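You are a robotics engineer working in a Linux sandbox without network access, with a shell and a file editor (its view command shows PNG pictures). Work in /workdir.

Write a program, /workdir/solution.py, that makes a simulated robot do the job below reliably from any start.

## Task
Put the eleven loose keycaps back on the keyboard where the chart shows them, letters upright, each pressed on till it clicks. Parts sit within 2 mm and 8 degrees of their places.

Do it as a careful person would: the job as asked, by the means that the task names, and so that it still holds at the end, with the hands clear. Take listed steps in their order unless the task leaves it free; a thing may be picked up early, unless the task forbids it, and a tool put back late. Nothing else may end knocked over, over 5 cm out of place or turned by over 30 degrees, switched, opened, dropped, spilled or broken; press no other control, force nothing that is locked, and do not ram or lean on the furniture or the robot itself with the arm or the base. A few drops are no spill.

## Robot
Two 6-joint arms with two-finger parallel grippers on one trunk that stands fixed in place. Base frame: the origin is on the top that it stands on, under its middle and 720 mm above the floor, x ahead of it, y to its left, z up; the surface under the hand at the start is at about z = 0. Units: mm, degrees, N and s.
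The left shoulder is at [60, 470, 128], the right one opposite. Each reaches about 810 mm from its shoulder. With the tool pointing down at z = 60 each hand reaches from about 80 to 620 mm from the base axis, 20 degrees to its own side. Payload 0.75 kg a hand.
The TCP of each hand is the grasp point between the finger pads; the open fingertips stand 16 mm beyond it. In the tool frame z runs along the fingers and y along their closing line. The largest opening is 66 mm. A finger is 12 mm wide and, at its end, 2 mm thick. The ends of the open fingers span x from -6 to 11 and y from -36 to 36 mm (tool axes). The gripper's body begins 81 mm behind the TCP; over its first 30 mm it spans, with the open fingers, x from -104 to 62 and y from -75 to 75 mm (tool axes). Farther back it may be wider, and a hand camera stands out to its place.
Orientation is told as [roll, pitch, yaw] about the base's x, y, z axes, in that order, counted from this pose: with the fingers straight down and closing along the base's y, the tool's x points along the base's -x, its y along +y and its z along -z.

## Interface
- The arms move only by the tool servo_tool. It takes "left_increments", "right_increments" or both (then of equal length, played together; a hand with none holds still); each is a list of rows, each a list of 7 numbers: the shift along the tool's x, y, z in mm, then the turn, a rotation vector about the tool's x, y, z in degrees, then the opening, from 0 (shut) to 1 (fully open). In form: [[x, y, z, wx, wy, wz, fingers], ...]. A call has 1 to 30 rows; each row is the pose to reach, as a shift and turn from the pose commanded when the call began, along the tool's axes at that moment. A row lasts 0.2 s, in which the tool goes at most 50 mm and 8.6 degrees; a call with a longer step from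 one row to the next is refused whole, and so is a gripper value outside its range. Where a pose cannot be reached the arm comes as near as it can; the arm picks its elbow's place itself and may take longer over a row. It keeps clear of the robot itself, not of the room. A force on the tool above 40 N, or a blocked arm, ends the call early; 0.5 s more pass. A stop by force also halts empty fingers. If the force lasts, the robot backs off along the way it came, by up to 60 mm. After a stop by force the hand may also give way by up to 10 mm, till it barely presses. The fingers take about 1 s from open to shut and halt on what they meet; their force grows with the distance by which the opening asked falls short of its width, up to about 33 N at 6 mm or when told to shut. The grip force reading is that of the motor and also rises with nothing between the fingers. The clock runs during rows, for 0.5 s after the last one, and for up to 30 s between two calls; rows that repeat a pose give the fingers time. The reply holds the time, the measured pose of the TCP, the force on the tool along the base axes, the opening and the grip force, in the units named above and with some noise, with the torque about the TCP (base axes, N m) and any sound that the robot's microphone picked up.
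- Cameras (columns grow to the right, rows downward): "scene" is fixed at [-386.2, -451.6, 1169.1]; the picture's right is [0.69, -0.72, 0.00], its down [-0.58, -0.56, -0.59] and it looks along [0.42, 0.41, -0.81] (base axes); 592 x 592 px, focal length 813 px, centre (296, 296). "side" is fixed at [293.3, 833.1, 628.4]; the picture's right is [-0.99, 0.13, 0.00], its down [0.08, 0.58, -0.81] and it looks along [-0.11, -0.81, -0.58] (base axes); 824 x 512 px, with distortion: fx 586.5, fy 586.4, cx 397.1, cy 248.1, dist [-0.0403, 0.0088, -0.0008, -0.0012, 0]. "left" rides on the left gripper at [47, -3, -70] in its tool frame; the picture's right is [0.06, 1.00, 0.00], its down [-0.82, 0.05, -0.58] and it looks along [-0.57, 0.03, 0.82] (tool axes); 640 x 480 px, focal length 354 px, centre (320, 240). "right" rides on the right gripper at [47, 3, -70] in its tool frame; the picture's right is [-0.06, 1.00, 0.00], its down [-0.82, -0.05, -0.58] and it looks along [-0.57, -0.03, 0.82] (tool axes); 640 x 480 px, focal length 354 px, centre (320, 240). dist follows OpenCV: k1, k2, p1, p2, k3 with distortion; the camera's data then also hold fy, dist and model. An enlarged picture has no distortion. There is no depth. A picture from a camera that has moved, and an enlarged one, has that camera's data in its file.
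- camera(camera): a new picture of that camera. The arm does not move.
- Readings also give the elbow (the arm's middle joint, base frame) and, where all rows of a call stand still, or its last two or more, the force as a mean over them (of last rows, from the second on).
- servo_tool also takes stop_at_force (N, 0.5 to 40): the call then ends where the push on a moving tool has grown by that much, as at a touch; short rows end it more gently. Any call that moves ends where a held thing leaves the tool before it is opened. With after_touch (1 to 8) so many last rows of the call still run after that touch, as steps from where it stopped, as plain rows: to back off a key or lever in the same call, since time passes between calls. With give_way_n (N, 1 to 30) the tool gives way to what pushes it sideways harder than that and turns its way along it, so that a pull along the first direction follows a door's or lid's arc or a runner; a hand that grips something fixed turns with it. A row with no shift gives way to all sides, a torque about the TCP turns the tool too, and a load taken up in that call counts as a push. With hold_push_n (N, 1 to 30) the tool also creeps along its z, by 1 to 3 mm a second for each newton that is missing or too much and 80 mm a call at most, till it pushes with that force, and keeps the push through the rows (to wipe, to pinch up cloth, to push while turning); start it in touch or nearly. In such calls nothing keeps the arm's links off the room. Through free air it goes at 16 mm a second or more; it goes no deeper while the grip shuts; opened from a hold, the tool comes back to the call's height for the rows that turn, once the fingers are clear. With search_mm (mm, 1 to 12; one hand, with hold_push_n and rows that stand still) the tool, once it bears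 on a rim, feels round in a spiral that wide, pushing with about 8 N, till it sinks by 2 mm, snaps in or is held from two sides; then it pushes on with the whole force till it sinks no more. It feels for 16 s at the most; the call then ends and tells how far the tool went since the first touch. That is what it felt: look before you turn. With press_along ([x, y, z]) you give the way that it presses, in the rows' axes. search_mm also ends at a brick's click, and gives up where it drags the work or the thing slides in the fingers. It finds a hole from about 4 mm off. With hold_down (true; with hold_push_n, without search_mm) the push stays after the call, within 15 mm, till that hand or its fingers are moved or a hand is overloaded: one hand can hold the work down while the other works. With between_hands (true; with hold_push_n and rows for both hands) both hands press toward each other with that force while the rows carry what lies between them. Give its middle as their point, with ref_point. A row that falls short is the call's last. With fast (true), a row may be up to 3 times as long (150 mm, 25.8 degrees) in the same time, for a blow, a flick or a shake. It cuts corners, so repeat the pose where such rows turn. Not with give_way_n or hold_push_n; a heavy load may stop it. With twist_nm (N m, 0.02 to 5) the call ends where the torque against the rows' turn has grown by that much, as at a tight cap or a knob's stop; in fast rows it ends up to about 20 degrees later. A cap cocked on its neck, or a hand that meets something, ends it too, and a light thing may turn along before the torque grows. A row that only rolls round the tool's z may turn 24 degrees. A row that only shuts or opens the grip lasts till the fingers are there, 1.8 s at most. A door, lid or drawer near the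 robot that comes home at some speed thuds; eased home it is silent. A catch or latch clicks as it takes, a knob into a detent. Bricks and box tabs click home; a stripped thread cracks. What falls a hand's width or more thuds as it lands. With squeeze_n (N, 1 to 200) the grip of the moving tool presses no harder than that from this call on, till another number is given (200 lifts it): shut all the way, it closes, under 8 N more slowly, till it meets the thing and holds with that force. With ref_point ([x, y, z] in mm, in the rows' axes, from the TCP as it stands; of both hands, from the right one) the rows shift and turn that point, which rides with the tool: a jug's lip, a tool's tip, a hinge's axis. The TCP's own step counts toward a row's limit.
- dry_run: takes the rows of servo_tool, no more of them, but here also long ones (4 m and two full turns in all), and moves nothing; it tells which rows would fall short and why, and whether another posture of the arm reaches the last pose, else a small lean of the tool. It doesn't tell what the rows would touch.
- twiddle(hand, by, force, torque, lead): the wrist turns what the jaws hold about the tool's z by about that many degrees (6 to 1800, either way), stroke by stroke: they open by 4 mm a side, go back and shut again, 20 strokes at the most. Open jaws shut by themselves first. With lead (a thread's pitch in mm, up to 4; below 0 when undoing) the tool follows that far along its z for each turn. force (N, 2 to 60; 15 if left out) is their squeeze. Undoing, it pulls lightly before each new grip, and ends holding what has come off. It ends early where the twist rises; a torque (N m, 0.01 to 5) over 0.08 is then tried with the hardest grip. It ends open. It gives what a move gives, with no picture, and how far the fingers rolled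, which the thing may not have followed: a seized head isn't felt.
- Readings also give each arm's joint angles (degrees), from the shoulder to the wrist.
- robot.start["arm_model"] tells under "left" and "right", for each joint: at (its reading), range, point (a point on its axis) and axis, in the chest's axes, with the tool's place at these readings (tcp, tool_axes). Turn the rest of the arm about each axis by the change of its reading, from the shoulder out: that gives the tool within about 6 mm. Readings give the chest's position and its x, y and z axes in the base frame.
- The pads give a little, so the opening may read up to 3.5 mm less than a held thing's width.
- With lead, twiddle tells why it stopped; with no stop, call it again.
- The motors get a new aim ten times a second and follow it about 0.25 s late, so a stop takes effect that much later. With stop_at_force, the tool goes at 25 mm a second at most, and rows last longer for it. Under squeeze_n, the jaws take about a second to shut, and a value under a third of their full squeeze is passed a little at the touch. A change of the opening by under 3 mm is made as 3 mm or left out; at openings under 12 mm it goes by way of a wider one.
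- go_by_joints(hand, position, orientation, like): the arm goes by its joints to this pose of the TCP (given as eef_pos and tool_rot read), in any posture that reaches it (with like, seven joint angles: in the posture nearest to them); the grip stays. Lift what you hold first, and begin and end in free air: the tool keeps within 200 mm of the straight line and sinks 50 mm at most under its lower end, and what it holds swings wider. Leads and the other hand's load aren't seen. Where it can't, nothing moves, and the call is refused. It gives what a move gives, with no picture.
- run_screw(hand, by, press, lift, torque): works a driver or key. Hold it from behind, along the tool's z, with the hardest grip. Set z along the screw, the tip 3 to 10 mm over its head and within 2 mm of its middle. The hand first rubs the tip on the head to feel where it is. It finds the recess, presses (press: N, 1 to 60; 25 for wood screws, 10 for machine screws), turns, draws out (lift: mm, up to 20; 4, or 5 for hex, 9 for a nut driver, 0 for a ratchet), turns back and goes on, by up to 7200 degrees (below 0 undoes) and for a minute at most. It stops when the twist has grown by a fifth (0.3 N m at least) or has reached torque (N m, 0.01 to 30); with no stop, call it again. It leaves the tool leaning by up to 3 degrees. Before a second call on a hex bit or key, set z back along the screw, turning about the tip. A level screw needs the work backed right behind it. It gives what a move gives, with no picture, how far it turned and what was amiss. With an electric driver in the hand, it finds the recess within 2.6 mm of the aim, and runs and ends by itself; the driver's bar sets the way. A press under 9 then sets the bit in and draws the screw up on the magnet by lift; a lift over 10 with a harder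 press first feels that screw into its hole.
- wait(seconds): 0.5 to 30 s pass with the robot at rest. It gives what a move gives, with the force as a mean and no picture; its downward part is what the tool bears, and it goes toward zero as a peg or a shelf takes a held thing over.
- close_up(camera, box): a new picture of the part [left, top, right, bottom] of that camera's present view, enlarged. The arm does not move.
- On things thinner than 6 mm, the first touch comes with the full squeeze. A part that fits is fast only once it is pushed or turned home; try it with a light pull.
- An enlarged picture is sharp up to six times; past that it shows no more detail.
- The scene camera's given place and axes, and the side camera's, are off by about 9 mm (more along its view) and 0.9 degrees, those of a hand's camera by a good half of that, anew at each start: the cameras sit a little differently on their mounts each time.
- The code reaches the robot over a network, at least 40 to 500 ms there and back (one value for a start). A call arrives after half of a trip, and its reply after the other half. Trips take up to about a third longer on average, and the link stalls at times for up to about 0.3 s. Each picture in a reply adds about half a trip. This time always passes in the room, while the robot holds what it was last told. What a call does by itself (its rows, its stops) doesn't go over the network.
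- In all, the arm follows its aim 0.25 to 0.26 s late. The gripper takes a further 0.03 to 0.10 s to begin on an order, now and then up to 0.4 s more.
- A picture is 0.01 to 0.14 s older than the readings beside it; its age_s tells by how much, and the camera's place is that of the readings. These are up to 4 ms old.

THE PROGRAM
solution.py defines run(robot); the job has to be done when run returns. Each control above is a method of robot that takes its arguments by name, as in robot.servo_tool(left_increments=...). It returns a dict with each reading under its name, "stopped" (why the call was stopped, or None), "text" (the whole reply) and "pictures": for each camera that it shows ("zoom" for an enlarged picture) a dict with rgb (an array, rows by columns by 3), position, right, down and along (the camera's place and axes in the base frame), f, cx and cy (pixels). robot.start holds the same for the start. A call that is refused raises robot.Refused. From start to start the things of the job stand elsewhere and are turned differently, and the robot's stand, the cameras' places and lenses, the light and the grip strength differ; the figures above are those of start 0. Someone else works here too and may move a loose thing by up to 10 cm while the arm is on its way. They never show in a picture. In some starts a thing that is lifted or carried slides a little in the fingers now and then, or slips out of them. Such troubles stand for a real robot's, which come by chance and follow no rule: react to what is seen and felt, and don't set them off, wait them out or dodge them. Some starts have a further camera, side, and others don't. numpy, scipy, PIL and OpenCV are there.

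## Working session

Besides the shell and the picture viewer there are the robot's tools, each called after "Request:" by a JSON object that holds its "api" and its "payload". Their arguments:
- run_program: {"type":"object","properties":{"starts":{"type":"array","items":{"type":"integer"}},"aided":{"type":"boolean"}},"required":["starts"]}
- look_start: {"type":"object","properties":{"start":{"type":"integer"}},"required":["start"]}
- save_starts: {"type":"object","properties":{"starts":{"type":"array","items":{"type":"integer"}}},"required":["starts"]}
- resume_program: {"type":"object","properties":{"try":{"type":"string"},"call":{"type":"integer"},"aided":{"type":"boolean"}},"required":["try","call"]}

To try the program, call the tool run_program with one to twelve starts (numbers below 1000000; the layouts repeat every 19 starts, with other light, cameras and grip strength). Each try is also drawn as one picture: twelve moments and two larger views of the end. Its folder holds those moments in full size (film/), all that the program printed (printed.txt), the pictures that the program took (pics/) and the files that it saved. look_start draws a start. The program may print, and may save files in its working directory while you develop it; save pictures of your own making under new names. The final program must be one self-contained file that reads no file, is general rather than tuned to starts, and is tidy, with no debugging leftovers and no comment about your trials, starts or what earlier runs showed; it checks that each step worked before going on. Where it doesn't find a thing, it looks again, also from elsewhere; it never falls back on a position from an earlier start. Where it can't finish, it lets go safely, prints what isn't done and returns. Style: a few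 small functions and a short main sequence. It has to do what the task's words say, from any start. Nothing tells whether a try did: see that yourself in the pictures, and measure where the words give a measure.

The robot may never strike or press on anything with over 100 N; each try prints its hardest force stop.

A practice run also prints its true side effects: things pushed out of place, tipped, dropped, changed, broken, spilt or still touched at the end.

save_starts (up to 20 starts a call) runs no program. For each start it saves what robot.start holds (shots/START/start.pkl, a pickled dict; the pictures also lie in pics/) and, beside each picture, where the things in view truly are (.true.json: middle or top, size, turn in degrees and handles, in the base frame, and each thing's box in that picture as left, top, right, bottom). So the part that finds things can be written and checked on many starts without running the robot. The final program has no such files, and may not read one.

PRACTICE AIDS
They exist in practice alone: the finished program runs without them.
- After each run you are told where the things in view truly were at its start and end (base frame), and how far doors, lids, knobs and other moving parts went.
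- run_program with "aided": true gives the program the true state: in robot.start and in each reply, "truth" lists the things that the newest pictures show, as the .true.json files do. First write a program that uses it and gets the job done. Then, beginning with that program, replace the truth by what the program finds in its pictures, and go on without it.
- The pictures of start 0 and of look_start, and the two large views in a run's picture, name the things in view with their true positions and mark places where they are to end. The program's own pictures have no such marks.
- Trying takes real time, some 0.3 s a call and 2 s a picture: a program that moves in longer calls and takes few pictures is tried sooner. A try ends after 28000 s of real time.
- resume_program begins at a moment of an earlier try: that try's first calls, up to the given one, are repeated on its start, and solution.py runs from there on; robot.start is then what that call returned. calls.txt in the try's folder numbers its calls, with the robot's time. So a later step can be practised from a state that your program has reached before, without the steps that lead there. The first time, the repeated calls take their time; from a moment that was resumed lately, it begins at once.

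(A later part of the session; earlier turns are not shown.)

```bash
cd /workdir/dev; cat c_find.py d_arm.py
```

```text
# ---------------------------------------------------------------- fingers

def fingers(gap):
    """The outlines of both fingers at some opening."""
    return [(FINGER + [0, gap / 2, 0]) * [1, side, 1] for side in (1, -1)]


def finger_mask(view, tool, gap, margin):
    """The part of a picture that the fingers cover, widened by some mm."""
    mask = np.zeros(view.grey.shape, np.uint8)
    for finger in fingers(gap):
        corners = view.project(tool, finger)
        corners[[0, -1]] += 3 * (corners[[0, -1]] - corners[[1, -2]])
        cv2.fillPoly(mask, [np.int32(corners)], 1)
    size = 2 * int(margin * view.scale(tool)) + 1
    return cv2.dilate(mask, np.ones((size, size)))


def find_fingers(view, tool, gap):
    """The true pose of the tool in a picture of its own camera, and how well its fingers fit."""
    one, other = fingers(gap)
    points, ways = map(np.concatenate, zip(strew(one, 0.7), strew(other[::-1], 0.7)))
    points, ways = points[points[:, 2] > -12], ways[points[:, 2] > -12]
    tries = [view.slide(tool, [0, 0, TIP], (0, 0), nearer) for nearer in range(-30, 31, 2)]
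    shifts, scores = zip(*[best_shift(view, t, (points[::4], ways[::4]), 70, -1) for t in tries])
    best = np.argmax(scores)
    guess = view.slide(tries[best], [0, 0, TIP], shifts[best])
    return fit_outline(view, guess, lambda _: (points, ways), [9, 9, 9, 0.4, 0.1, 0.4], [7, 4, 2, 2])


# ---------------------------------------------------------------- keyboard and chart

# A grid of keys in a picture: its pose, the keys with a letter and their glyphs, those with a bare slider,
# and whether no other way of laying the grid fits nearly as well.
Sight = namedtuple("Sight", "pose lettered bare sure")


def nearest(places, model, within):
    """Pairs of a place and a point of the model that lie within some distance of each other."""
    if len(places) == 0:
        return np.zeros((2, 0), int)
    gaps = norm(places[:, None] - model, axis=2)
    best = gaps.argmin(0)
    paired = np.flatnonzero(gaps[best, range(len(model))] < within)
    return best[paired], paired


def key_places(view, thing, marks):
    """Where the keys lie that these marks are on; a mark is its pixel and its offset from the key."""
    return view.onto(thing, marks[:, :2], marks[:, 4]) - marks[:, 2:]


def vote(view, guesses, marks_on, model, reach):
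    """The guesses, each shifted so that many marks fall on keys, the best first."""
    found, bins = [], np.arange(-reach - 1, reach + 2, 2)
    for guess in guesses:
        shifts = (key_places(view, guess, marks_on(guess)) - model[:, None]).reshape(-1, 3)
        votes = cv2.GaussianBlur(np.histogram2d(shifts[:, 0], shifts[:, 1], bins=(bins, bins))[0], (0, 0), 1.2,
                                 borderType=cv2.BORDER_CONSTANT)
        found.append((votes.max(), guess @ flat(bins[list(np.unravel_index(votes.argmax(), votes.shape))] + 1)))
    return [thing for _, thing in sorted(found, key=lambda f: -f[0])]


def fit_grid(view, guess, marks_on, model):
    """Refines the pose of a grid of keys by the marks on them."""
    thing, change = guess, np.zeros(6)
    for within in (5, 4, 2.5, 1.2, 1.0):
        marks = marks_on(thing)
        seen, keys = nearest(key_places(view, thing, marks), model, within)
        if len(keys) < 6:
            return None
        marks = marks[seen]
        weight = np.where(marks[:, 4:] < 0, 0.4, 1)

        def miss(v):
            return (view.project(nudged(guess, v), model[keys] + marks[:, 2:]) - marks[:, :2]) * weight

        change = least_squares(lambda v: np.r_[miss(v).ravel(), v / [200, 200, 30, 3, 3, 30]], change,
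                               loss="soft_l1", f_scale=0.5).x
        thing = nudged(guess, change)
    return Sight(thing, dict.fromkeys(keys[marks[:, 4] >= 0]), set(keys[marks[:, 4] < 0].tolist()), False)


def search_grid(view, guesses, marks_on, model):
    """As fit_grid, from guesses that may be far off."""
    fits = [fit_grid(view, guess, marks_on, model) for guess in vote(view, guesses, marks_on, model, 200)[:4]]
    if not any(fits):
        return None
    thing = max(filter(None, fits), key=lambda fit: len(fit.lettered) + len(fit.bare)).pose
    places = key_places(view, thing, marks_on(thing))
    steps = np.unique(np.round(model[:, None] - model, 3).reshape(-1, 3), axis=0)
    counts = np.array([len(nearest(places - step, model, 1.5)[1]) for step in steps])
    first, second = np.argsort(-counts)[:2]
    fit = fit_grid(view, thing @ pose(steps[first]), marks_on, model)
    return fit and fit._replace(sure=counts[first] >= max(counts[second] + 2, 24))


def marks_at(view, thing, points, offset):
    """Marks for some points of a thing, each at the same offset from its key."""
    return np.c_[view.project(thing, points), np.tile(offset, (len(points), 1))]


def read_keys(view, hulls, thing, places, least, most):
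    """The glyphs of the letters that stand at some places of a thing, by the number of the place."""
    middles, sizes = mark_boxes(view, hulls, thing, places[0, 2], least, most)
    return {int(key): glyph(view, thing, middles[i], sizes[i]) for i, key in zip(*nearest(middles, places, least / 3))}


def red_spots(view):
    """The hulls, in pixels, of the bright red patches."""
    red = view.smooth[..., 0] - view.smooth[..., 1:].mean(2)
    mask = np.uint8((red > 25) & (red > 0.48 * view.smooth[..., 0]))
    outlines = cv2.findContours(mask, cv2.RETR_LIST, cv2.CHAIN_APPROX_SIMPLE)[0]
    return [cv2.convexHull(o)[:, 0] for o in outlines if 6 < cv2.contourArea(o) < 5000]


def find_keyboard(view, board, wide=False):
    """Finds the keyboard within half a key of a guess, or anywhere if the search is wide."""
    hulls, spots = legends(view, max(7, 2.6 * view.f / (view.camera[2, 3] - SEAT_HEIGHT))), red_spots(view)

    def marks_on(thing):
        letters, heights = mark_boxes(view, hulls, thing, CAP_HEIGHT, 4.2, 8.3)
        sliders, sizes = mark_boxes(view, spots, thing, SLIDER[2], 4.5, 9.2)
        return np.r_[marks_at(view, thing, letters[heights[:, 1] > 4.2], LEGEND),
                     marks_at(view, thing, sliders[sizes[:, :2].min(1) > 4.2], SLIDER)]

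    if wide:
        guesses = [lifted(board @ flat((0, 0), turn), z) for turn in range(-36, 37, 3) for z in range(-30, 31, 15)]
        sight = search_grid(view, guesses, marks_on, SEATS)
    else:
        sight = fit_grid(view, vote(view, [board], marks_on, SEATS, 9)[0], marks_on, SEATS)
    return sight and sight._replace(lettered=read_keys(view, hulls, sight.pose, SEATS + LEGEND, 4.2, 8.3))


def plan_view(view, board, hidden, fitted):
    """The brightness of the keyboard's top at each place of PLAN, but where the fingers or fitted caps show."""
    for key in fitted:
        corners = view.project(board, SEATS[key] + CAP * [1.15, 1.15, 1.1])
        cv2.fillConvexPoly(hidden, cv2.convexHull(np.int32(corners)), 1)
    pixels = np.float32(view.project(board, PLAN))
    plan = np.log(cv2.remap(view.smooth.mean(2), pixels, None, cv2.INTER_LINEAR) + 30)
    return np.where(cv2.remap(1 - hidden, pixels, None, cv2.INTER_NEAREST), plan - np.median(plan), np.nan)


def find_stray(plan, before):
    """The place on the keyboard where two plans differ as if a cap lay there; or None."""
    near = [np.roll(before, shift, (0, 1)) for shift in product(range(-2, 3), repeat=2)]
    changed = np.maximum(plan - np.max(near, 0), np.min(near, 0) - plan) > 0.1
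    share = cv2.GaussianBlur(np.float32(changed), (0, 0), 12)
    peak = PLAN[np.unravel_index(share.argmax(), share.shape)]
    return PLAN[changed & (norm(PLAN - peak, axis=2) < 17)].mean(0) if share.max() > 0.22 else None


def find_chart(view, board):
    """Finds the chart that stands behind the keyboard."""
    behind = [flat(carry(board, [0, back, 0]), heading(board) + turn) @ CHART_FACE
              for back in range(90, 400, 15) for turn in range(-28, 29, 4)]
    hulls = legends(view, max(7, 5 * view.scale(behind[0])), 0.35)

    def marks_on(thing):
        letters, sizes = mark_boxes(view, hulls, thing, 0, 9, 20)
        return marks_at(view, thing, letters[(sizes[:, 0] > 7) & (sizes[:, 1] > 9)], np.zeros(3))

    sight = search_grid(view, behind, marks_on, CELLS)
    return sight and sight._replace(lettered=read_keys(view, hulls, sight.pose, CELLS, 9, 20))


# ---------------------------------------------------------------- caps

# A cap in a picture: a level frame, its shape in that frame and, if it is upright, its letter's middle, size and glyph.
Cap = namedtuple("Cap", "pose shape legend size glyph", defaults=(CAP, None, None, None))


def cap_outline(view, thing, shape, step=0.5):
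    """Points along the outline that a cap has in a picture."""
    hull = cv2.convexHull(np.float32(view.project(thing, shape)), returnPoints=False)[:, 0]
    return strew(shape[np.r_[hull, hull[0]]], step)


def turned(thing, shape, span, step):
    """Caps at one place, turned step by step."""
    return [Cap(thing @ flat((0, 0), turn), shape) for turn in range(0, span, step)]


def find_outline(view, guesses, within, hidden, least=0.6):
    """The cap, within some mm of one of the guesses, whose outline lies best on the picture's edges; or None."""
    scale, fits = view.scale(guesses[0].pose), []
    shifts, scores = zip(*[best_shift(view, g.pose, cap_outline(view, g.pose, g.shape, 2), within * scale, -1)
                           for g in guesses])
    for i in np.argsort(scores)[-4:]:
        shape, reaches = guesses[i].shape, np.maximum(np.array([0.9, 0.6, 0.35, 0.25]) * scale, 2)
        thing, quality = fit_outline(view, view.slide(guesses[i].pose, [0, 0, 0], shifts[i]),
                                     lambda t: cap_outline(view, t, shape), [9, 9, 9, 0.1, 0.1, 9], reaches, hidden)
        fits.append((quality, Cap(thing, shape)))
    quality, cap = max(fits, key=lambda fit: fit[0])
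    return cap if quality > least else None


def find_legend(view, hulls, thing, within):
    """The middle and the size, in a cap's frame, of the letter that is nearest to the cap; or None."""
    middles, sizes = mark_boxes(view, hulls, thing, CAP_HEIGHT, 4.0, 9.5)
    gaps = norm(middles[:, :2], axis=1)
    return (middles[gaps.argmin()], sizes[gaps.argmin()]) if (gaps < within).any() else None


def find_upright(view, guess, within, hidden):
    """Finds a cap, letter up, within some mm of a guess; its turn is taken from the guess if that has a legend."""
    hulls = legends(view, 2.6 * view.scale(guess.pose))
    letter = find_legend(view, hulls, guess.pose, within + 2)
    if letter is None:
        return None
    if guess.legend is None:
        cap = find_outline(view, turned(guess.pose @ flat(letter[0]), CAP, 90, 6), 3, hidden)
    else:
        cap = find_outline(view, [Cap(guess.pose @ pose(letter[0] - guess.legend))], 0.5, hidden)
    letter = cap and find_legend(view, hulls, cap.pose, 3)
    if letter is None:
        return None
    upright = max(turned(cap.pose, CAP, 360, 90), key=lambda c: carry(inv(cap.pose) @ c.pose, LEGEND) @ letter[0]).pose
    letter = find_legend(view, hulls, upright, 3)
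    return letter and Cap(upright, CAP, *letter, glyph(view, upright, *letter))


def find_tipped(view, guess, within, hidden):
    """Finds a cap that shows no letter, within some mm of a guess; it lies as the guess does if that is tipped too."""
    guesses = turned(guess.pose, ON_WALL, 360, 12) + turned(guess.pose, ON_TOP, 90, 9)
    return find_outline(view, guesses if guess.shape is CAP else [guess], within, hidden, 0.75)


def light_spots(view, hidden):
    """The places on the table of light patches as large as a cap."""
    steps = np.arange(-320, 321, 2)
    places = np.stack([*np.meshgrid(steps + view.camera[0, 3], steps + view.camera[1, 3]), np.full((321, 321), 5)], -1)
    pixels = view.project(WORLD, places).astype(np.float32)
    green = cv2.remap(view.smooth[..., 1], pixels, None, cv2.INTER_LINEAR, borderMode=cv2.BORDER_REPLICATE)
    green, middle = cv2.GaussianBlur(green, (0, 0), 1), cv2.GaussianBlur(green, (0, 0), 2.5)
    around = [np.roll(green, (round(10 * np.sin(a)), round(10 * np.cos(a))), (0, 1)) for a in np.arange(16) * np.pi / 8]
    score = (middle + 10) / (np.sort(around, axis=0)[-3] + 10)
    free = cv2.remap(1 - hidden, pixels, None, cv2.INTER_NEAREST) > 0
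    peak = (middle == cv2.dilate(middle, np.ones((11, 11)))) & free & view.shows(pixels, 6) & (score > 1.4)
    peak &= norm(places - view.camera[:3, 3], axis=2) < 1.5 * view.camera[2, 3]
    return places[peak]


def table_depth(view):
    """How far ahead the red top of the table is seen to reach."""
    red = np.uint8(view.smooth[..., 0] > 1.3 * view.smooth[..., 1] + 3)
    rows, columns = np.nonzero(cv2.erode(red, np.ones((7, 7))))
    return np.percentile(view.onto(WORLD, np.c_[columns, rows], 0)[:, 0], 99.8) if len(rows) > 5000 else 0.0


# ---------------------------------------------------------------- arms

JOINTS = [0, 1, 3, 4, 5, 6]
PLAY = np.array([0, 1.2, 0.2, 0, 0.15, 0])  # how far each joint's aim moves back before friction lets it follow
LEAST_BEND = 20  # of the wrist; near straight, two of its joints turn about the same axis
STIFFNESS = 5500  # N mm per degree
OPEN = 66.0
# How far off may be: each joint's zero, the arm's foot, and the middle of the fingertips from the TCP.
DOUBT = np.r_[2, 1, 1, 4, 3, 2, 12, 12, 8, 0.6, 0.6, 0.1, 2, 1.5, 1.5, 0.6, 0.6, 0.1]
USUAL = np.r_[np.zeros(12), 3, np.zeros(5)]


class Arm:
    """An arm with its hand and camera; it learns how far its readings are off."""

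    def __init__(self, robot, side):
        self.robot, self.side, self.sign = robot, side, 1 if side == "left" else -1
        start, model = robot.start, robot.start["arm_model"][side]
        self.zero, self.points, self.axes, self.range = (
            np.array(model[k], float)[JOINTS] for k in ("at", "point", "axis", "range"))
        self.range[4, 0] = LEAST_BEND
        self.axes /= norm(self.axes, axis=1)[:, None]
        self.chest = frame(start["chest axes"], start["chest position"])
        self.end = frame(model["tool_axes"], model["tcp"])
        self.errors, self.sightings, self.clicks = USUAL, [], 0
        self.note(start)
        self.aim, self.way, self.opening = self.q.copy(), np.zeros(6), OPEN
        self.lens = View(start["pictures"][side])
        self.told_mount = inv(self.chain(self.q)[0]) @ self.lens.camera
        self.mount = inv(self.tool) @ self.lens.camera

    def chain(self, q):
        """The tool's pose as it is read at these joint angles, and its Jacobian."""
        m, axes, points = self.chest, [], []
        for axis, point, angle in zip(self.axes, self.points, q - self.zero):
            axes.append(m[:3, :3] @ axis)
            points.append(carry(m, point))
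            joint = pose(turn=axis * angle)
            joint[:3, 3] = point - joint[:3, :3] @ point
            m = m @ joint
        m = m @ self.end
        return m, np.vstack([np.radians(np.cross(axes, m[:3, 3] - np.array(points))).T, np.transpose(axes)])

    def unchain(self, read, q):
        """The joint angles near q at which the tool reads a given pose; or None."""
        for _ in range(30):
            m, jacobian = self.chain(q)
            miss = np.r_[read[:3, 3] - m[:3, 3], parts(read @ inv(m))[3:]]
            if norm(miss) < 1e-2:
                return q
            step = np.linalg.solve(jacobian.T @ jacobian + 1e-5 * np.eye(6), jacobian.T @ miss)
            q = q + step * min(1, 25 / abs(step).max())
        return None

    def true(self, q, errors=None):
        """The tool's true pose at these joint angles."""
        e = self.errors if errors is None else errors
        return nudged(nudged(WORLD, e[6:12]) @ self.chain(q + e[:6])[0], e[12:])

    @property
    def tool(self):
        return self.true(self.q)

    def elbow(self, q):
        """The pose of the upper arm."""
        waist, shoulder = (q + self.errors[:6])[:2]
        return self.chest @ pose(self.points[1], (0, 0, -self.sign * waist)) @ pose(turn=(0, shoulder, 0))

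    def solve(self, goal, spare=1.0):
        """The joint angles for a true pose of the tool, with some degrees to spare; None if it is out of reach."""
        e = self.errors
        read = inv(nudged(WORLD, e[6:12])) @ goal @ inv(nudged(WORLD, e[12:]))
        x, y, _ = read[:3, 3] - 200 * read[:3, 2] - self.points[0]
        waist = -np.degrees(np.arctan2(y, x)) * self.sign
        q = self.unchain(read, np.array([waist, 10, 80, 0, 90, waist + self.sign * heading(read)]))
        if q is None:
            return None
        q = (q - e[:6] + 180) % 360 - 180
        return q if (q > self.range[:, 0] + spare).all() and (q < self.range[:, 1] - spare).all() else None

    def locate(self, read, q):
        """Refines the joint angles by a reading of the tool's pose."""
        fine = self.unchain(read, q)
        self.q = q if fine is None else fine

    def note(self, reply):
        """Keeps the readings of a reply."""
        side = self.side
        turn = Rotation.from_euler("xyz", reply[side + "_tool_rot"], degrees=True).as_rotvec(degrees=True)
        self.locate(pose(reply[side + "_eef_pos"], turn) @ DOWN, np.array(reply[side + "_joint angles"])[JOINTS])
        self.gap, self.force = reply[side + "_finger_gap"], np.array(reply[side + "_ft_force"])
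        self.clicks += str(reply.get("heard")).count("snap")

    def play(self, path, **options):
        """Leads the motors' aim through a list of joint angles."""
        for first in range(0, len(path), 30):
            piece, back = path[first:first + 30], inv(self.chain(self.aim)[0])
            rows = [parts(back @ self.chain(q)[0]).tolist() + [self.opening / OPEN] for q in piece]
            try:
                reply = self.robot.servo_tool(**{self.side + "_increments": rows}, **options)
            except self.robot.Refused as refusal:
                raise Trouble(refusal) from refusal
            self.note(reply)
            moved = piece[-1] - (piece[-2] if len(piece) > 1 and (piece[-2] != piece[-1]).any() else self.aim)
            self.way = np.where(abs(moved) > 1e-6, np.sign(moved), self.way)
            self.aim = piece[-1]
            if reply["stopped"] or "out of reach" in reply["text"]:
                self.aim, self.way = self.q.copy(), np.zeros(6)
                raise Trouble(reply["stopped"] or f"the {self.side} hand fell short")

    def glide(self, *stops):
        """Goes through some joint angles at a steady pace."""
        path = [self.aim]
        for q in stops:
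            paces = np.array([self.chain(at)[1] @ (q - path[-1]) for at in np.linspace(path[-1], q, 6)])
            count = max(norm(paces[:, :3], axis=1).max() / 38, norm(paces[:, 3:], axis=1).max() / 8,
                        abs(q - path[-1]).max() / 8)
            path += list(np.linspace(path[-1], q, int(count) + 2)[1:])
        self.play(path[1:])

    def step(self, goal):
        """One short move toward a pose, which makes up for the joints' friction."""
        q = self.solve(goal)
        if q is None:
            raise Trouble(f"the {self.side} hand cannot reach {goal[:3, 3].round()}")
        change = q - self.q
        way = np.where(abs(change) > 0.15 * PLAY, np.sign(change), self.way)
        aim = self.aim + change + (way - self.way) * PLAY / 2
        count = int(abs(aim - self.aim).max() / 1.5) + 1
        self.play(list(np.linspace(self.aim, aim, count + 1)[1:]))
        self.way = way

    def settle(self, goal, within, tries=10):
        """Steps toward a pose, and tells whether the tool got within some mm of it; each step allows a little more."""
        for count in range(tries):
            miss = parts(inv(goal) @ self.tool) / (1 + count / 20)
            if norm(miss[:2]) < within and abs(miss[2]) < within + 0.5 and abs(miss[3:]).max() < 1.3:
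                return True
            if count and self.force[2] > 10:
                break
            self.step(goal)
        return False

    def push(self, force):
        """Adds about so many N to the downward push of the tool."""
        self.glide(self.aim - np.degrees(self.chain(self.q)[1][2]) * force / STIFFNESS)

    def grip(self, opening, **options):
        """Opens or shuts the fingers on the spot."""
        self.opening = opening
        self.play([self.aim], **options)

    def look(self, thing=None, span=40):
        """A picture of the hand's camera, enlarged to some mm round a thing if one is given."""
        if thing is None:
            picture = self.robot.camera(camera=self.side)["pictures"][self.side]
        else:
            self.lens.camera = self.tool @ self.mount
            half = np.clip(span / 2 * self.lens.scale(thing), 40, 238) * np.array([4 / 3, 1])
            middle = np.clip(self.lens.project(thing, [0, 0, 5]), half, self.lens.size - half)
            box = np.round(np.r_[middle - half, middle + half]).astype(int).tolist()
            picture = self.robot.close_up(camera=self.side, box=box)["pictures"]["zoom"]
        view = View(picture)
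        self.locate(view.camera @ inv(self.told_mount), self.q)
        view.camera = self.tool @ self.mount
        return view


def calibrate(arms, board):
    """Fits the arms' errors and the keyboard's pose to all the sightings of the keyboard."""
    def miss(v):
        keyboard, terms = board @ flat(v[:2], v[2]), []
        for arm, errors in zip(arms, v[3:].reshape(len(arms), -1)):
            terms += [parts(inv(arm.true(q, errors) @ arm.mount @ seen) @ keyboard) / [0.7, 0.7, 0.7, 0.3, 0.3, 0.3]
                      for q, seen in arm.sightings] + [(errors - USUAL) / DOUBT]
        return np.concatenate(terms)

    v = least_squares(miss, np.concatenate([np.zeros(3)] + [arm.errors for arm in arms])).x
    for arm, errors in zip(arms, v[3:].reshape(len(arms), -1)):
        arm.errors = errors
    return board @ flat(v[:2], v[2])
```

```bash
cd /workdir/dev; cat e_room.py f_look.py
```

```text
# ---------------------------------------------------------------- clearance

def block(low, high):
    """Points that fill a box."""
    steps = [np.linspace(a, b, int((b - a) / 16) + 2) for a, b in zip(low, high)]
    return np.stack(np.meshgrid(*steps), -1).reshape(-1, 3)


# The hand behind its fingers, in the tool frame: rail, bracket, camera and wrist.
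HAND = np.concatenate([block((-28, -76, -105), (28, 76, -60)), block((-106, -26, -138), (0, 26, -85)),
                       block((0, -14, -105), (64, 14, -68)), block((-32, -32, -230), (32, 32, -105))])
# The corners of the elbow, in the upper arm's frame.
ELBOW = np.array([[x, y * side, z] for x, y, z in ((-20, 25, 315), (15, 47, 315), (60, 57, 300)) for side in (1, -1)])
FOOT_RADIUS = 102


class Room:
    """The arms, and what is known of the things round them."""

    def __init__(self, robot):
        self.arms = [Arm(robot, side) for side in ("left", "right")]
        self.working = list(self.arms)
        self.board = self.chart = None
        # Till more of the table is seen, a wall may stand close ahead; one may stand beside the right arm's foot.
        self.depth, self.wall = 520.0, self.arms[1].points[0, 1] - FOOT_RADIUS
        # The letters that the chart shows, by key.
        self.glyphs = {}
        # The keys that lacked a cap at first, those that still do, and those that were pressed without a click.
        self.wanted, self.bare, self.silent = set(), set(), set()
        # Places on the table where a cap seems to lie, and such that are passed over for now.
        self.spots, self.skipped = [], []
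        # A pose of the right hand that shows the whole keyboard, in the keyboard's frame, and what it showed at first.
        self.overlook = self.plan = None

    def distances(self, points):
        """How far each point is from the walls, the trunk, the arms' feet, the keyboard and the chart."""
        gaps = [self.depth - points[:, 0], points[:, 1] - self.wall, norm(points[:, :2], axis=1) - 45]
        gaps += [norm((points - arm.points[0])[:, :2], axis=1) - FOOT_RADIUS for arm in self.arms]
        if self.board is not None:
            x, y, z = carry(inv(self.board), points).T
            gaps.append(np.maximum(np.maximum(abs(x) - 144, abs(y) - 49) + np.maximum(z, 0), z - CAP_HEIGHT))
        if self.chart is not None:
            x, y, z = carry(inv(self.chart), points).T
            gaps.append(np.max([abs(x) - 211, z, 0.68 * y - 0.73 * z - 80, points[:, 2] - 180], axis=0))
        return np.array(gaps)

    def clearances(self, arm, q, opening):
        """How far an arm is from each thing, the last of them the loose caps on the table."""
        back = np.linspace(0, 76, 9)
        finger = np.c_[np.minimum(6 + 0.36 * back, 27), opening / 2 + np.minimum(2 + 0.47 * back, 30), TIP - back]
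        points = carry(arm.true(q), np.concatenate([HAND] + [finger * [x, y, 1] for x in (-1, 0, 1) for y in (-1, 1)]))
        return np.r_[self.distances(points).min(1), carry(arm.elbow(q), ELBOW)[:, 1].min() - self.wall,
                     points[:len(HAND), 2].min(), points[:, 2].min() - CAP_HEIGHT]

    def allows(self, arm, tool, opening, margin):
        """Whether a hand reaches a pose and keeps a margin from everything there."""
        q = arm.solve(tool, 6)
        return q is not None and self.clearances(arm, q, opening)[:-1].min() > margin

    def reaches(self, arm, tool, opening):
        """Whether a hand can come down to a pose, with its fingertips clear of the other caps."""
        tips = carry(tool, [[0, opening / 2 + 2, TIP], [0, -opening / 2 - 2, TIP]])
        return (all(norm(tips - spot, axis=1).min() > 18 for spot in self.spots)
                and all(self.allows(arm, backed(tool, back), opening, 6) for back in (0, 40)))

    def in_sight(self, view, place):
        """Whether nothing stands between a camera and a place."""
        return self.distances(np.linspace(place, view.camera[:3, 3], 80)).min() > 3

    def viewpoint(self, arm, place, yaw, back):
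        """A pose that shows a place beside the fingers, leaning as far as the arm's reach asks; or None."""
        outward = np.subtract(place, arm.points[0])[:2]
        axis = np.array([outward[1], -outward[0], 0]) / norm(outward)
        for lean in (0, 10, -10, 20, -20, 30, -30, 40):
            tool = pose(place, axis * lean) @ hand_at([0, 0, 0], yaw, 0, back) @ pose([0.21 * back - 32, 0, 0])
            if self.allows(arm, tool, arm.opening, 18) and arm.solve(lifted(tool, 30)) is not None:
                return tool

    def passable(self, arm, stops, margin):
        """Whether a way keeps a margin from everything, but for its two ends, which may lie closer."""
        path = np.concatenate([np.linspace(a, b, int(abs(b - a).max() / 4) + 2) for a, b in zip(stops, stops[1:])])
        gone = np.r_[0, np.cumsum(abs(np.diff(path, axis=0))[:, :3].max(1))][:, None] * margin / 16
        gaps = np.array([self.clearances(arm, q, arm.opening) for q in path])
        return (gaps > np.minimum(np.minimum(gaps[0] + gone, gaps[-1] + gone[-1] - gone) - 3, margin)).all()

    def routes(self, arm, here, goal):
        """The stops of some ways between two poses, the low and short ways first."""
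        def raised(tool, height):
            return backed(tool, max(height - tool[2, 3], 0) / max(-tool[2, 2], 0.5))

        def outward(tool):
            away = (tool[:3, 3] - arm.points[0]) * [1, 1, 0]
            return pose(away * max(300 / norm(away) - 1, 0)) @ tool

        for z in (48, 80, 130, 190, 240):
            first, last = raised(here, z), raised(goal, z)
            yield [first, last]
            yield [first, outward(first), outward(last), last]
        for (z, top), (x, y), like in product(((48, 60), (80, 90), (48, 150), (80, 230), (130, 230), (240, 240)),
                                              ((290, 260), (380, 380), (170, 150)), (here, goal)):
            yield [raised(here, z), hand_at([x, y * arm.sign, top], heading(like)), raised(goal, z)]

    def travel(self, arm, goal):
        """Takes a hand to a pose by a way that is clear, once the other hand is out of the way."""
        for other in [a for a in self.working if a is not arm]:
            self.park(other)
        self.working = [arm]
        for margin in (14, 5, 0):
            for route in self.routes(arm, arm.tool, goal):
                stops = [arm.solve(tool) for tool in route if not np.allclose(tool, arm.tool)] + [arm.solve(goal)]
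                if all(q is not None for q in stops) and self.passable(arm, [arm.q] + stops, margin):
                    return arm.glide(*stops)
        raise Trouble(f"the {arm.side} hand has no clear way to {goal[:3, 3].round()}")

    def visit(self, arm, goal):
        """As travel, to a pose that can be done without; tells whether the hand got there."""
        with suppress(Trouble):
            if goal is not None:
                self.travel(arm, goal)
                return True
        return False

    def park(self, arm):
        """Takes a hand up and out to its own side."""
        others, self.working = [a for a in self.working if a is not arm], []
        self.travel(arm, hand_at([310, 400 * arm.sign, 235]))
        self.working = others


# ---------------------------------------------------------------- looking round

LETTER_BLOCK = np.array([-25, 10, 0])
# Places to look at, lane by lane, that cover the table.
LANES = [np.array([x, y, 0]) for y, first in ((-230, 40), (230, 40), (400, 200), (-400, 200), (-70, 110), (70, 110))
         for x in range(first, 640, 130)]


def arm_for(room, place):
    """The arm that stands nearer to a place."""
    return min(room.arms, key=lambda arm: norm((place - arm.points[0])[:2]))


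def learn_mount(room, arm):
    """Finds where the hand's camera truly sits, from the fingers in its picture."""
    fits = []
    for x, y, yaw in ((310, 400, 0), (290, 260, -60), (170, 180, 0), (310, 330, 90)):
        room.travel(arm, hand_at([x, y * arm.sign, 235], yaw * arm.sign))
        view = arm.look()
        tool, quality = find_fingers(view, arm.tool, arm.gap)
        fits.append((quality, inv(tool) @ view.camera))
        if quality > 0.9:
            break
    quality, arm.mount = max(fits, key=lambda fit: fit[0])
    if quality < 0.6:
        raise Trouble(f"the {arm.side} camera does not show its fingers")


def level(board):
    """A pose of the keyboard, set flat on the table."""
    return lifted(flat(board[:2, 3], heading(board)), SEAT_HEIGHT)


def locate_keyboard(room, arm):
    """Looks from place to place till the keyboard is seen for certain."""
    known = [] if room.board is None else [carry(room.board, LETTER_BLOCK)]
    for place in known + [[x, y, SEAT_HEIGHT] for y in (20, -90, 130) for x in (270, 350, 190)]:
        for back in (210, 160, 135):
            if not room.visit(arm, room.viewpoint(arm, place, 0, back)):
                break
            view = arm.look()
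            sight = find_keyboard(view, level(flat(place, -90)), wide=True)
            if sight is None:
                break
            if sight.sure:
                room.board = level(sight.pose)
                return view, sight
            place = carry(sight.pose, LETTER_BLOCK)
    raise Trouble("the keyboard was not found")


def learn_arm(room, arm):
    """Calibrates an arm by views of the keyboard from all sides, and notes the bare switches."""
    def note(view, sight):
        arm.sightings.append((arm.q, inv(view.camera) @ sight.pose))
        room.board = calibrate(room.arms, room.board)
        room.bare = (room.bare | sight.bare) - set(sight.lettered)

    note(*locate_keyboard(room, arm))
    for aside, yaw, back in ((0, 0, 150), (25, 45, 130), (-20, -90, 130), (-40, 90, 130), (-25, -170, 130)):
        place = carry(room.board, LETTER_BLOCK + [aside * arm.sign, 0, 0])
        if room.visit(arm, room.viewpoint(arm, place, yaw * arm.sign, back)):
            view = arm.look()
            sight = find_keyboard(view, room.board)
            if sight and len(sight.lettered) > 7 and room.bare.isdisjoint(sight.lettered):
                note(view, sight)
    if len(arm.sightings) < 3:
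        raise Trouble(f"the {arm.side} hand does not see the keyboard well enough")


def read_chart(room):
    """Finds the chart, and the letter that it shows for each bare switch."""
    for aside, back, lean, arm in product((0, 70, -70), (190, 130, 260), (38, 50), room.arms[::-1]):
        place = carry(room.board, [aside - 25, back, 63])
        tool = hand_at(place, heading(room.board) + 90, lean, 215) @ pose([20, 0, 0])
        if tool[2, 3] < 215 or not room.allows(arm, tool, OPEN, 18) or not room.visit(arm, tool):
            continue
        sight = find_chart(arm.look(), room.board)
        if sight and len(sight.lettered) > 20:
            sight = find_chart(arm.look(sight.pose @ pose([-35, 15, 0]), 230), room.board)
            if sight and sight.sure:
                room.chart, room.glyphs = sight.pose, sight.lettered | room.glyphs
                if room.bare <= set(room.glyphs):
                    return
    raise Trouble("the chart could not be read")


def right_keys(room, sight):
    """The keys of a sight whose letters stand upright and agree with the chart."""
    return {key for key, ink in sight.lettered.items() if key in room.glyphs
            and ink @ room.glyphs[key] > max(0.8, *(ink @ other - 0.03 for other in room.glyphs.values()))}


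def track_keyboard(room, arm, thing=None):
    """Takes the keyboard's pose from a new picture, if need be from farther back."""
    for back in (0, 30, 40):
        if back:
            arm.step(backed(arm.tool, back))
        sight = find_keyboard(arm.look(thing, 170), level(room.board))
        if sight and len(right_keys(room, sight)) > max(3, 0.7 * len(sight.lettered)):
            room.board = sight.pose
            return sight
    raise Trouble("the keyboard is not where it was")


def overlook(room):
    """A sight and a plan of the whole keyboard, always from the same place above it."""
    arm = room.arms[1]
    arm.opening = OPEN
    locate_keyboard(room, arm)
    if room.overlook is None:
        tool = room.viewpoint(arm, carry(room.board, [0, -14, 0]), 0, 240)
        room.overlook = inv(room.board) @ (arm.tool if tool is None else tool)
    room.travel(arm, room.board @ room.overlook)
    arm.settle(room.board @ room.overlook, 2, 2)
    sight = track_keyboard(room, arm, room.board @ pose(LETTER_BLOCK))
    view = arm.look(room.board, 280)
    whole = find_keyboard(view, room.board) or sight
    hidden = finger_mask(view, arm.tool, arm.gap, 1.5)
    return sight, plan_view(view, whole.pose, hidden, right_keys(room, sight) & room.wanted)


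def look_for_caps(room, arm, place, yaw):
    """Notes the spots round a place where a loose cap seems to lie."""
    arm.opening = OPEN
    if room.visit(arm, room.viewpoint(arm, place, yaw, 260)):
        view = arm.look()
        room.depth = max(room.depth, table_depth(view))
        for spot in light_spots(view, finger_mask(view, arm.tool, arm.gap, 2)):
            if room.in_sight(view, spot) and all(norm(spot - known) > 22 for known in room.spots + room.skipped):
                room.spots.append(spot)


def survey(room, near=None, yaw=0):
    """Looks over the table, from near a place outward, till there is a spot for each bare switch."""
    places = [p for p in LANES if near is None or norm(p - near) < 260]
    if near is not None:
        places.sort(key=lambda p: norm(p - near) + 150 * (arm_for(room, p) not in room.working))
    for place in places:
        if len(room.spots) < len(room.bare) and room.distances(place[None]).min() > -30:
            look_for_caps(room, arm_for(room, place), place, yaw * np.sign(place[1]))
```

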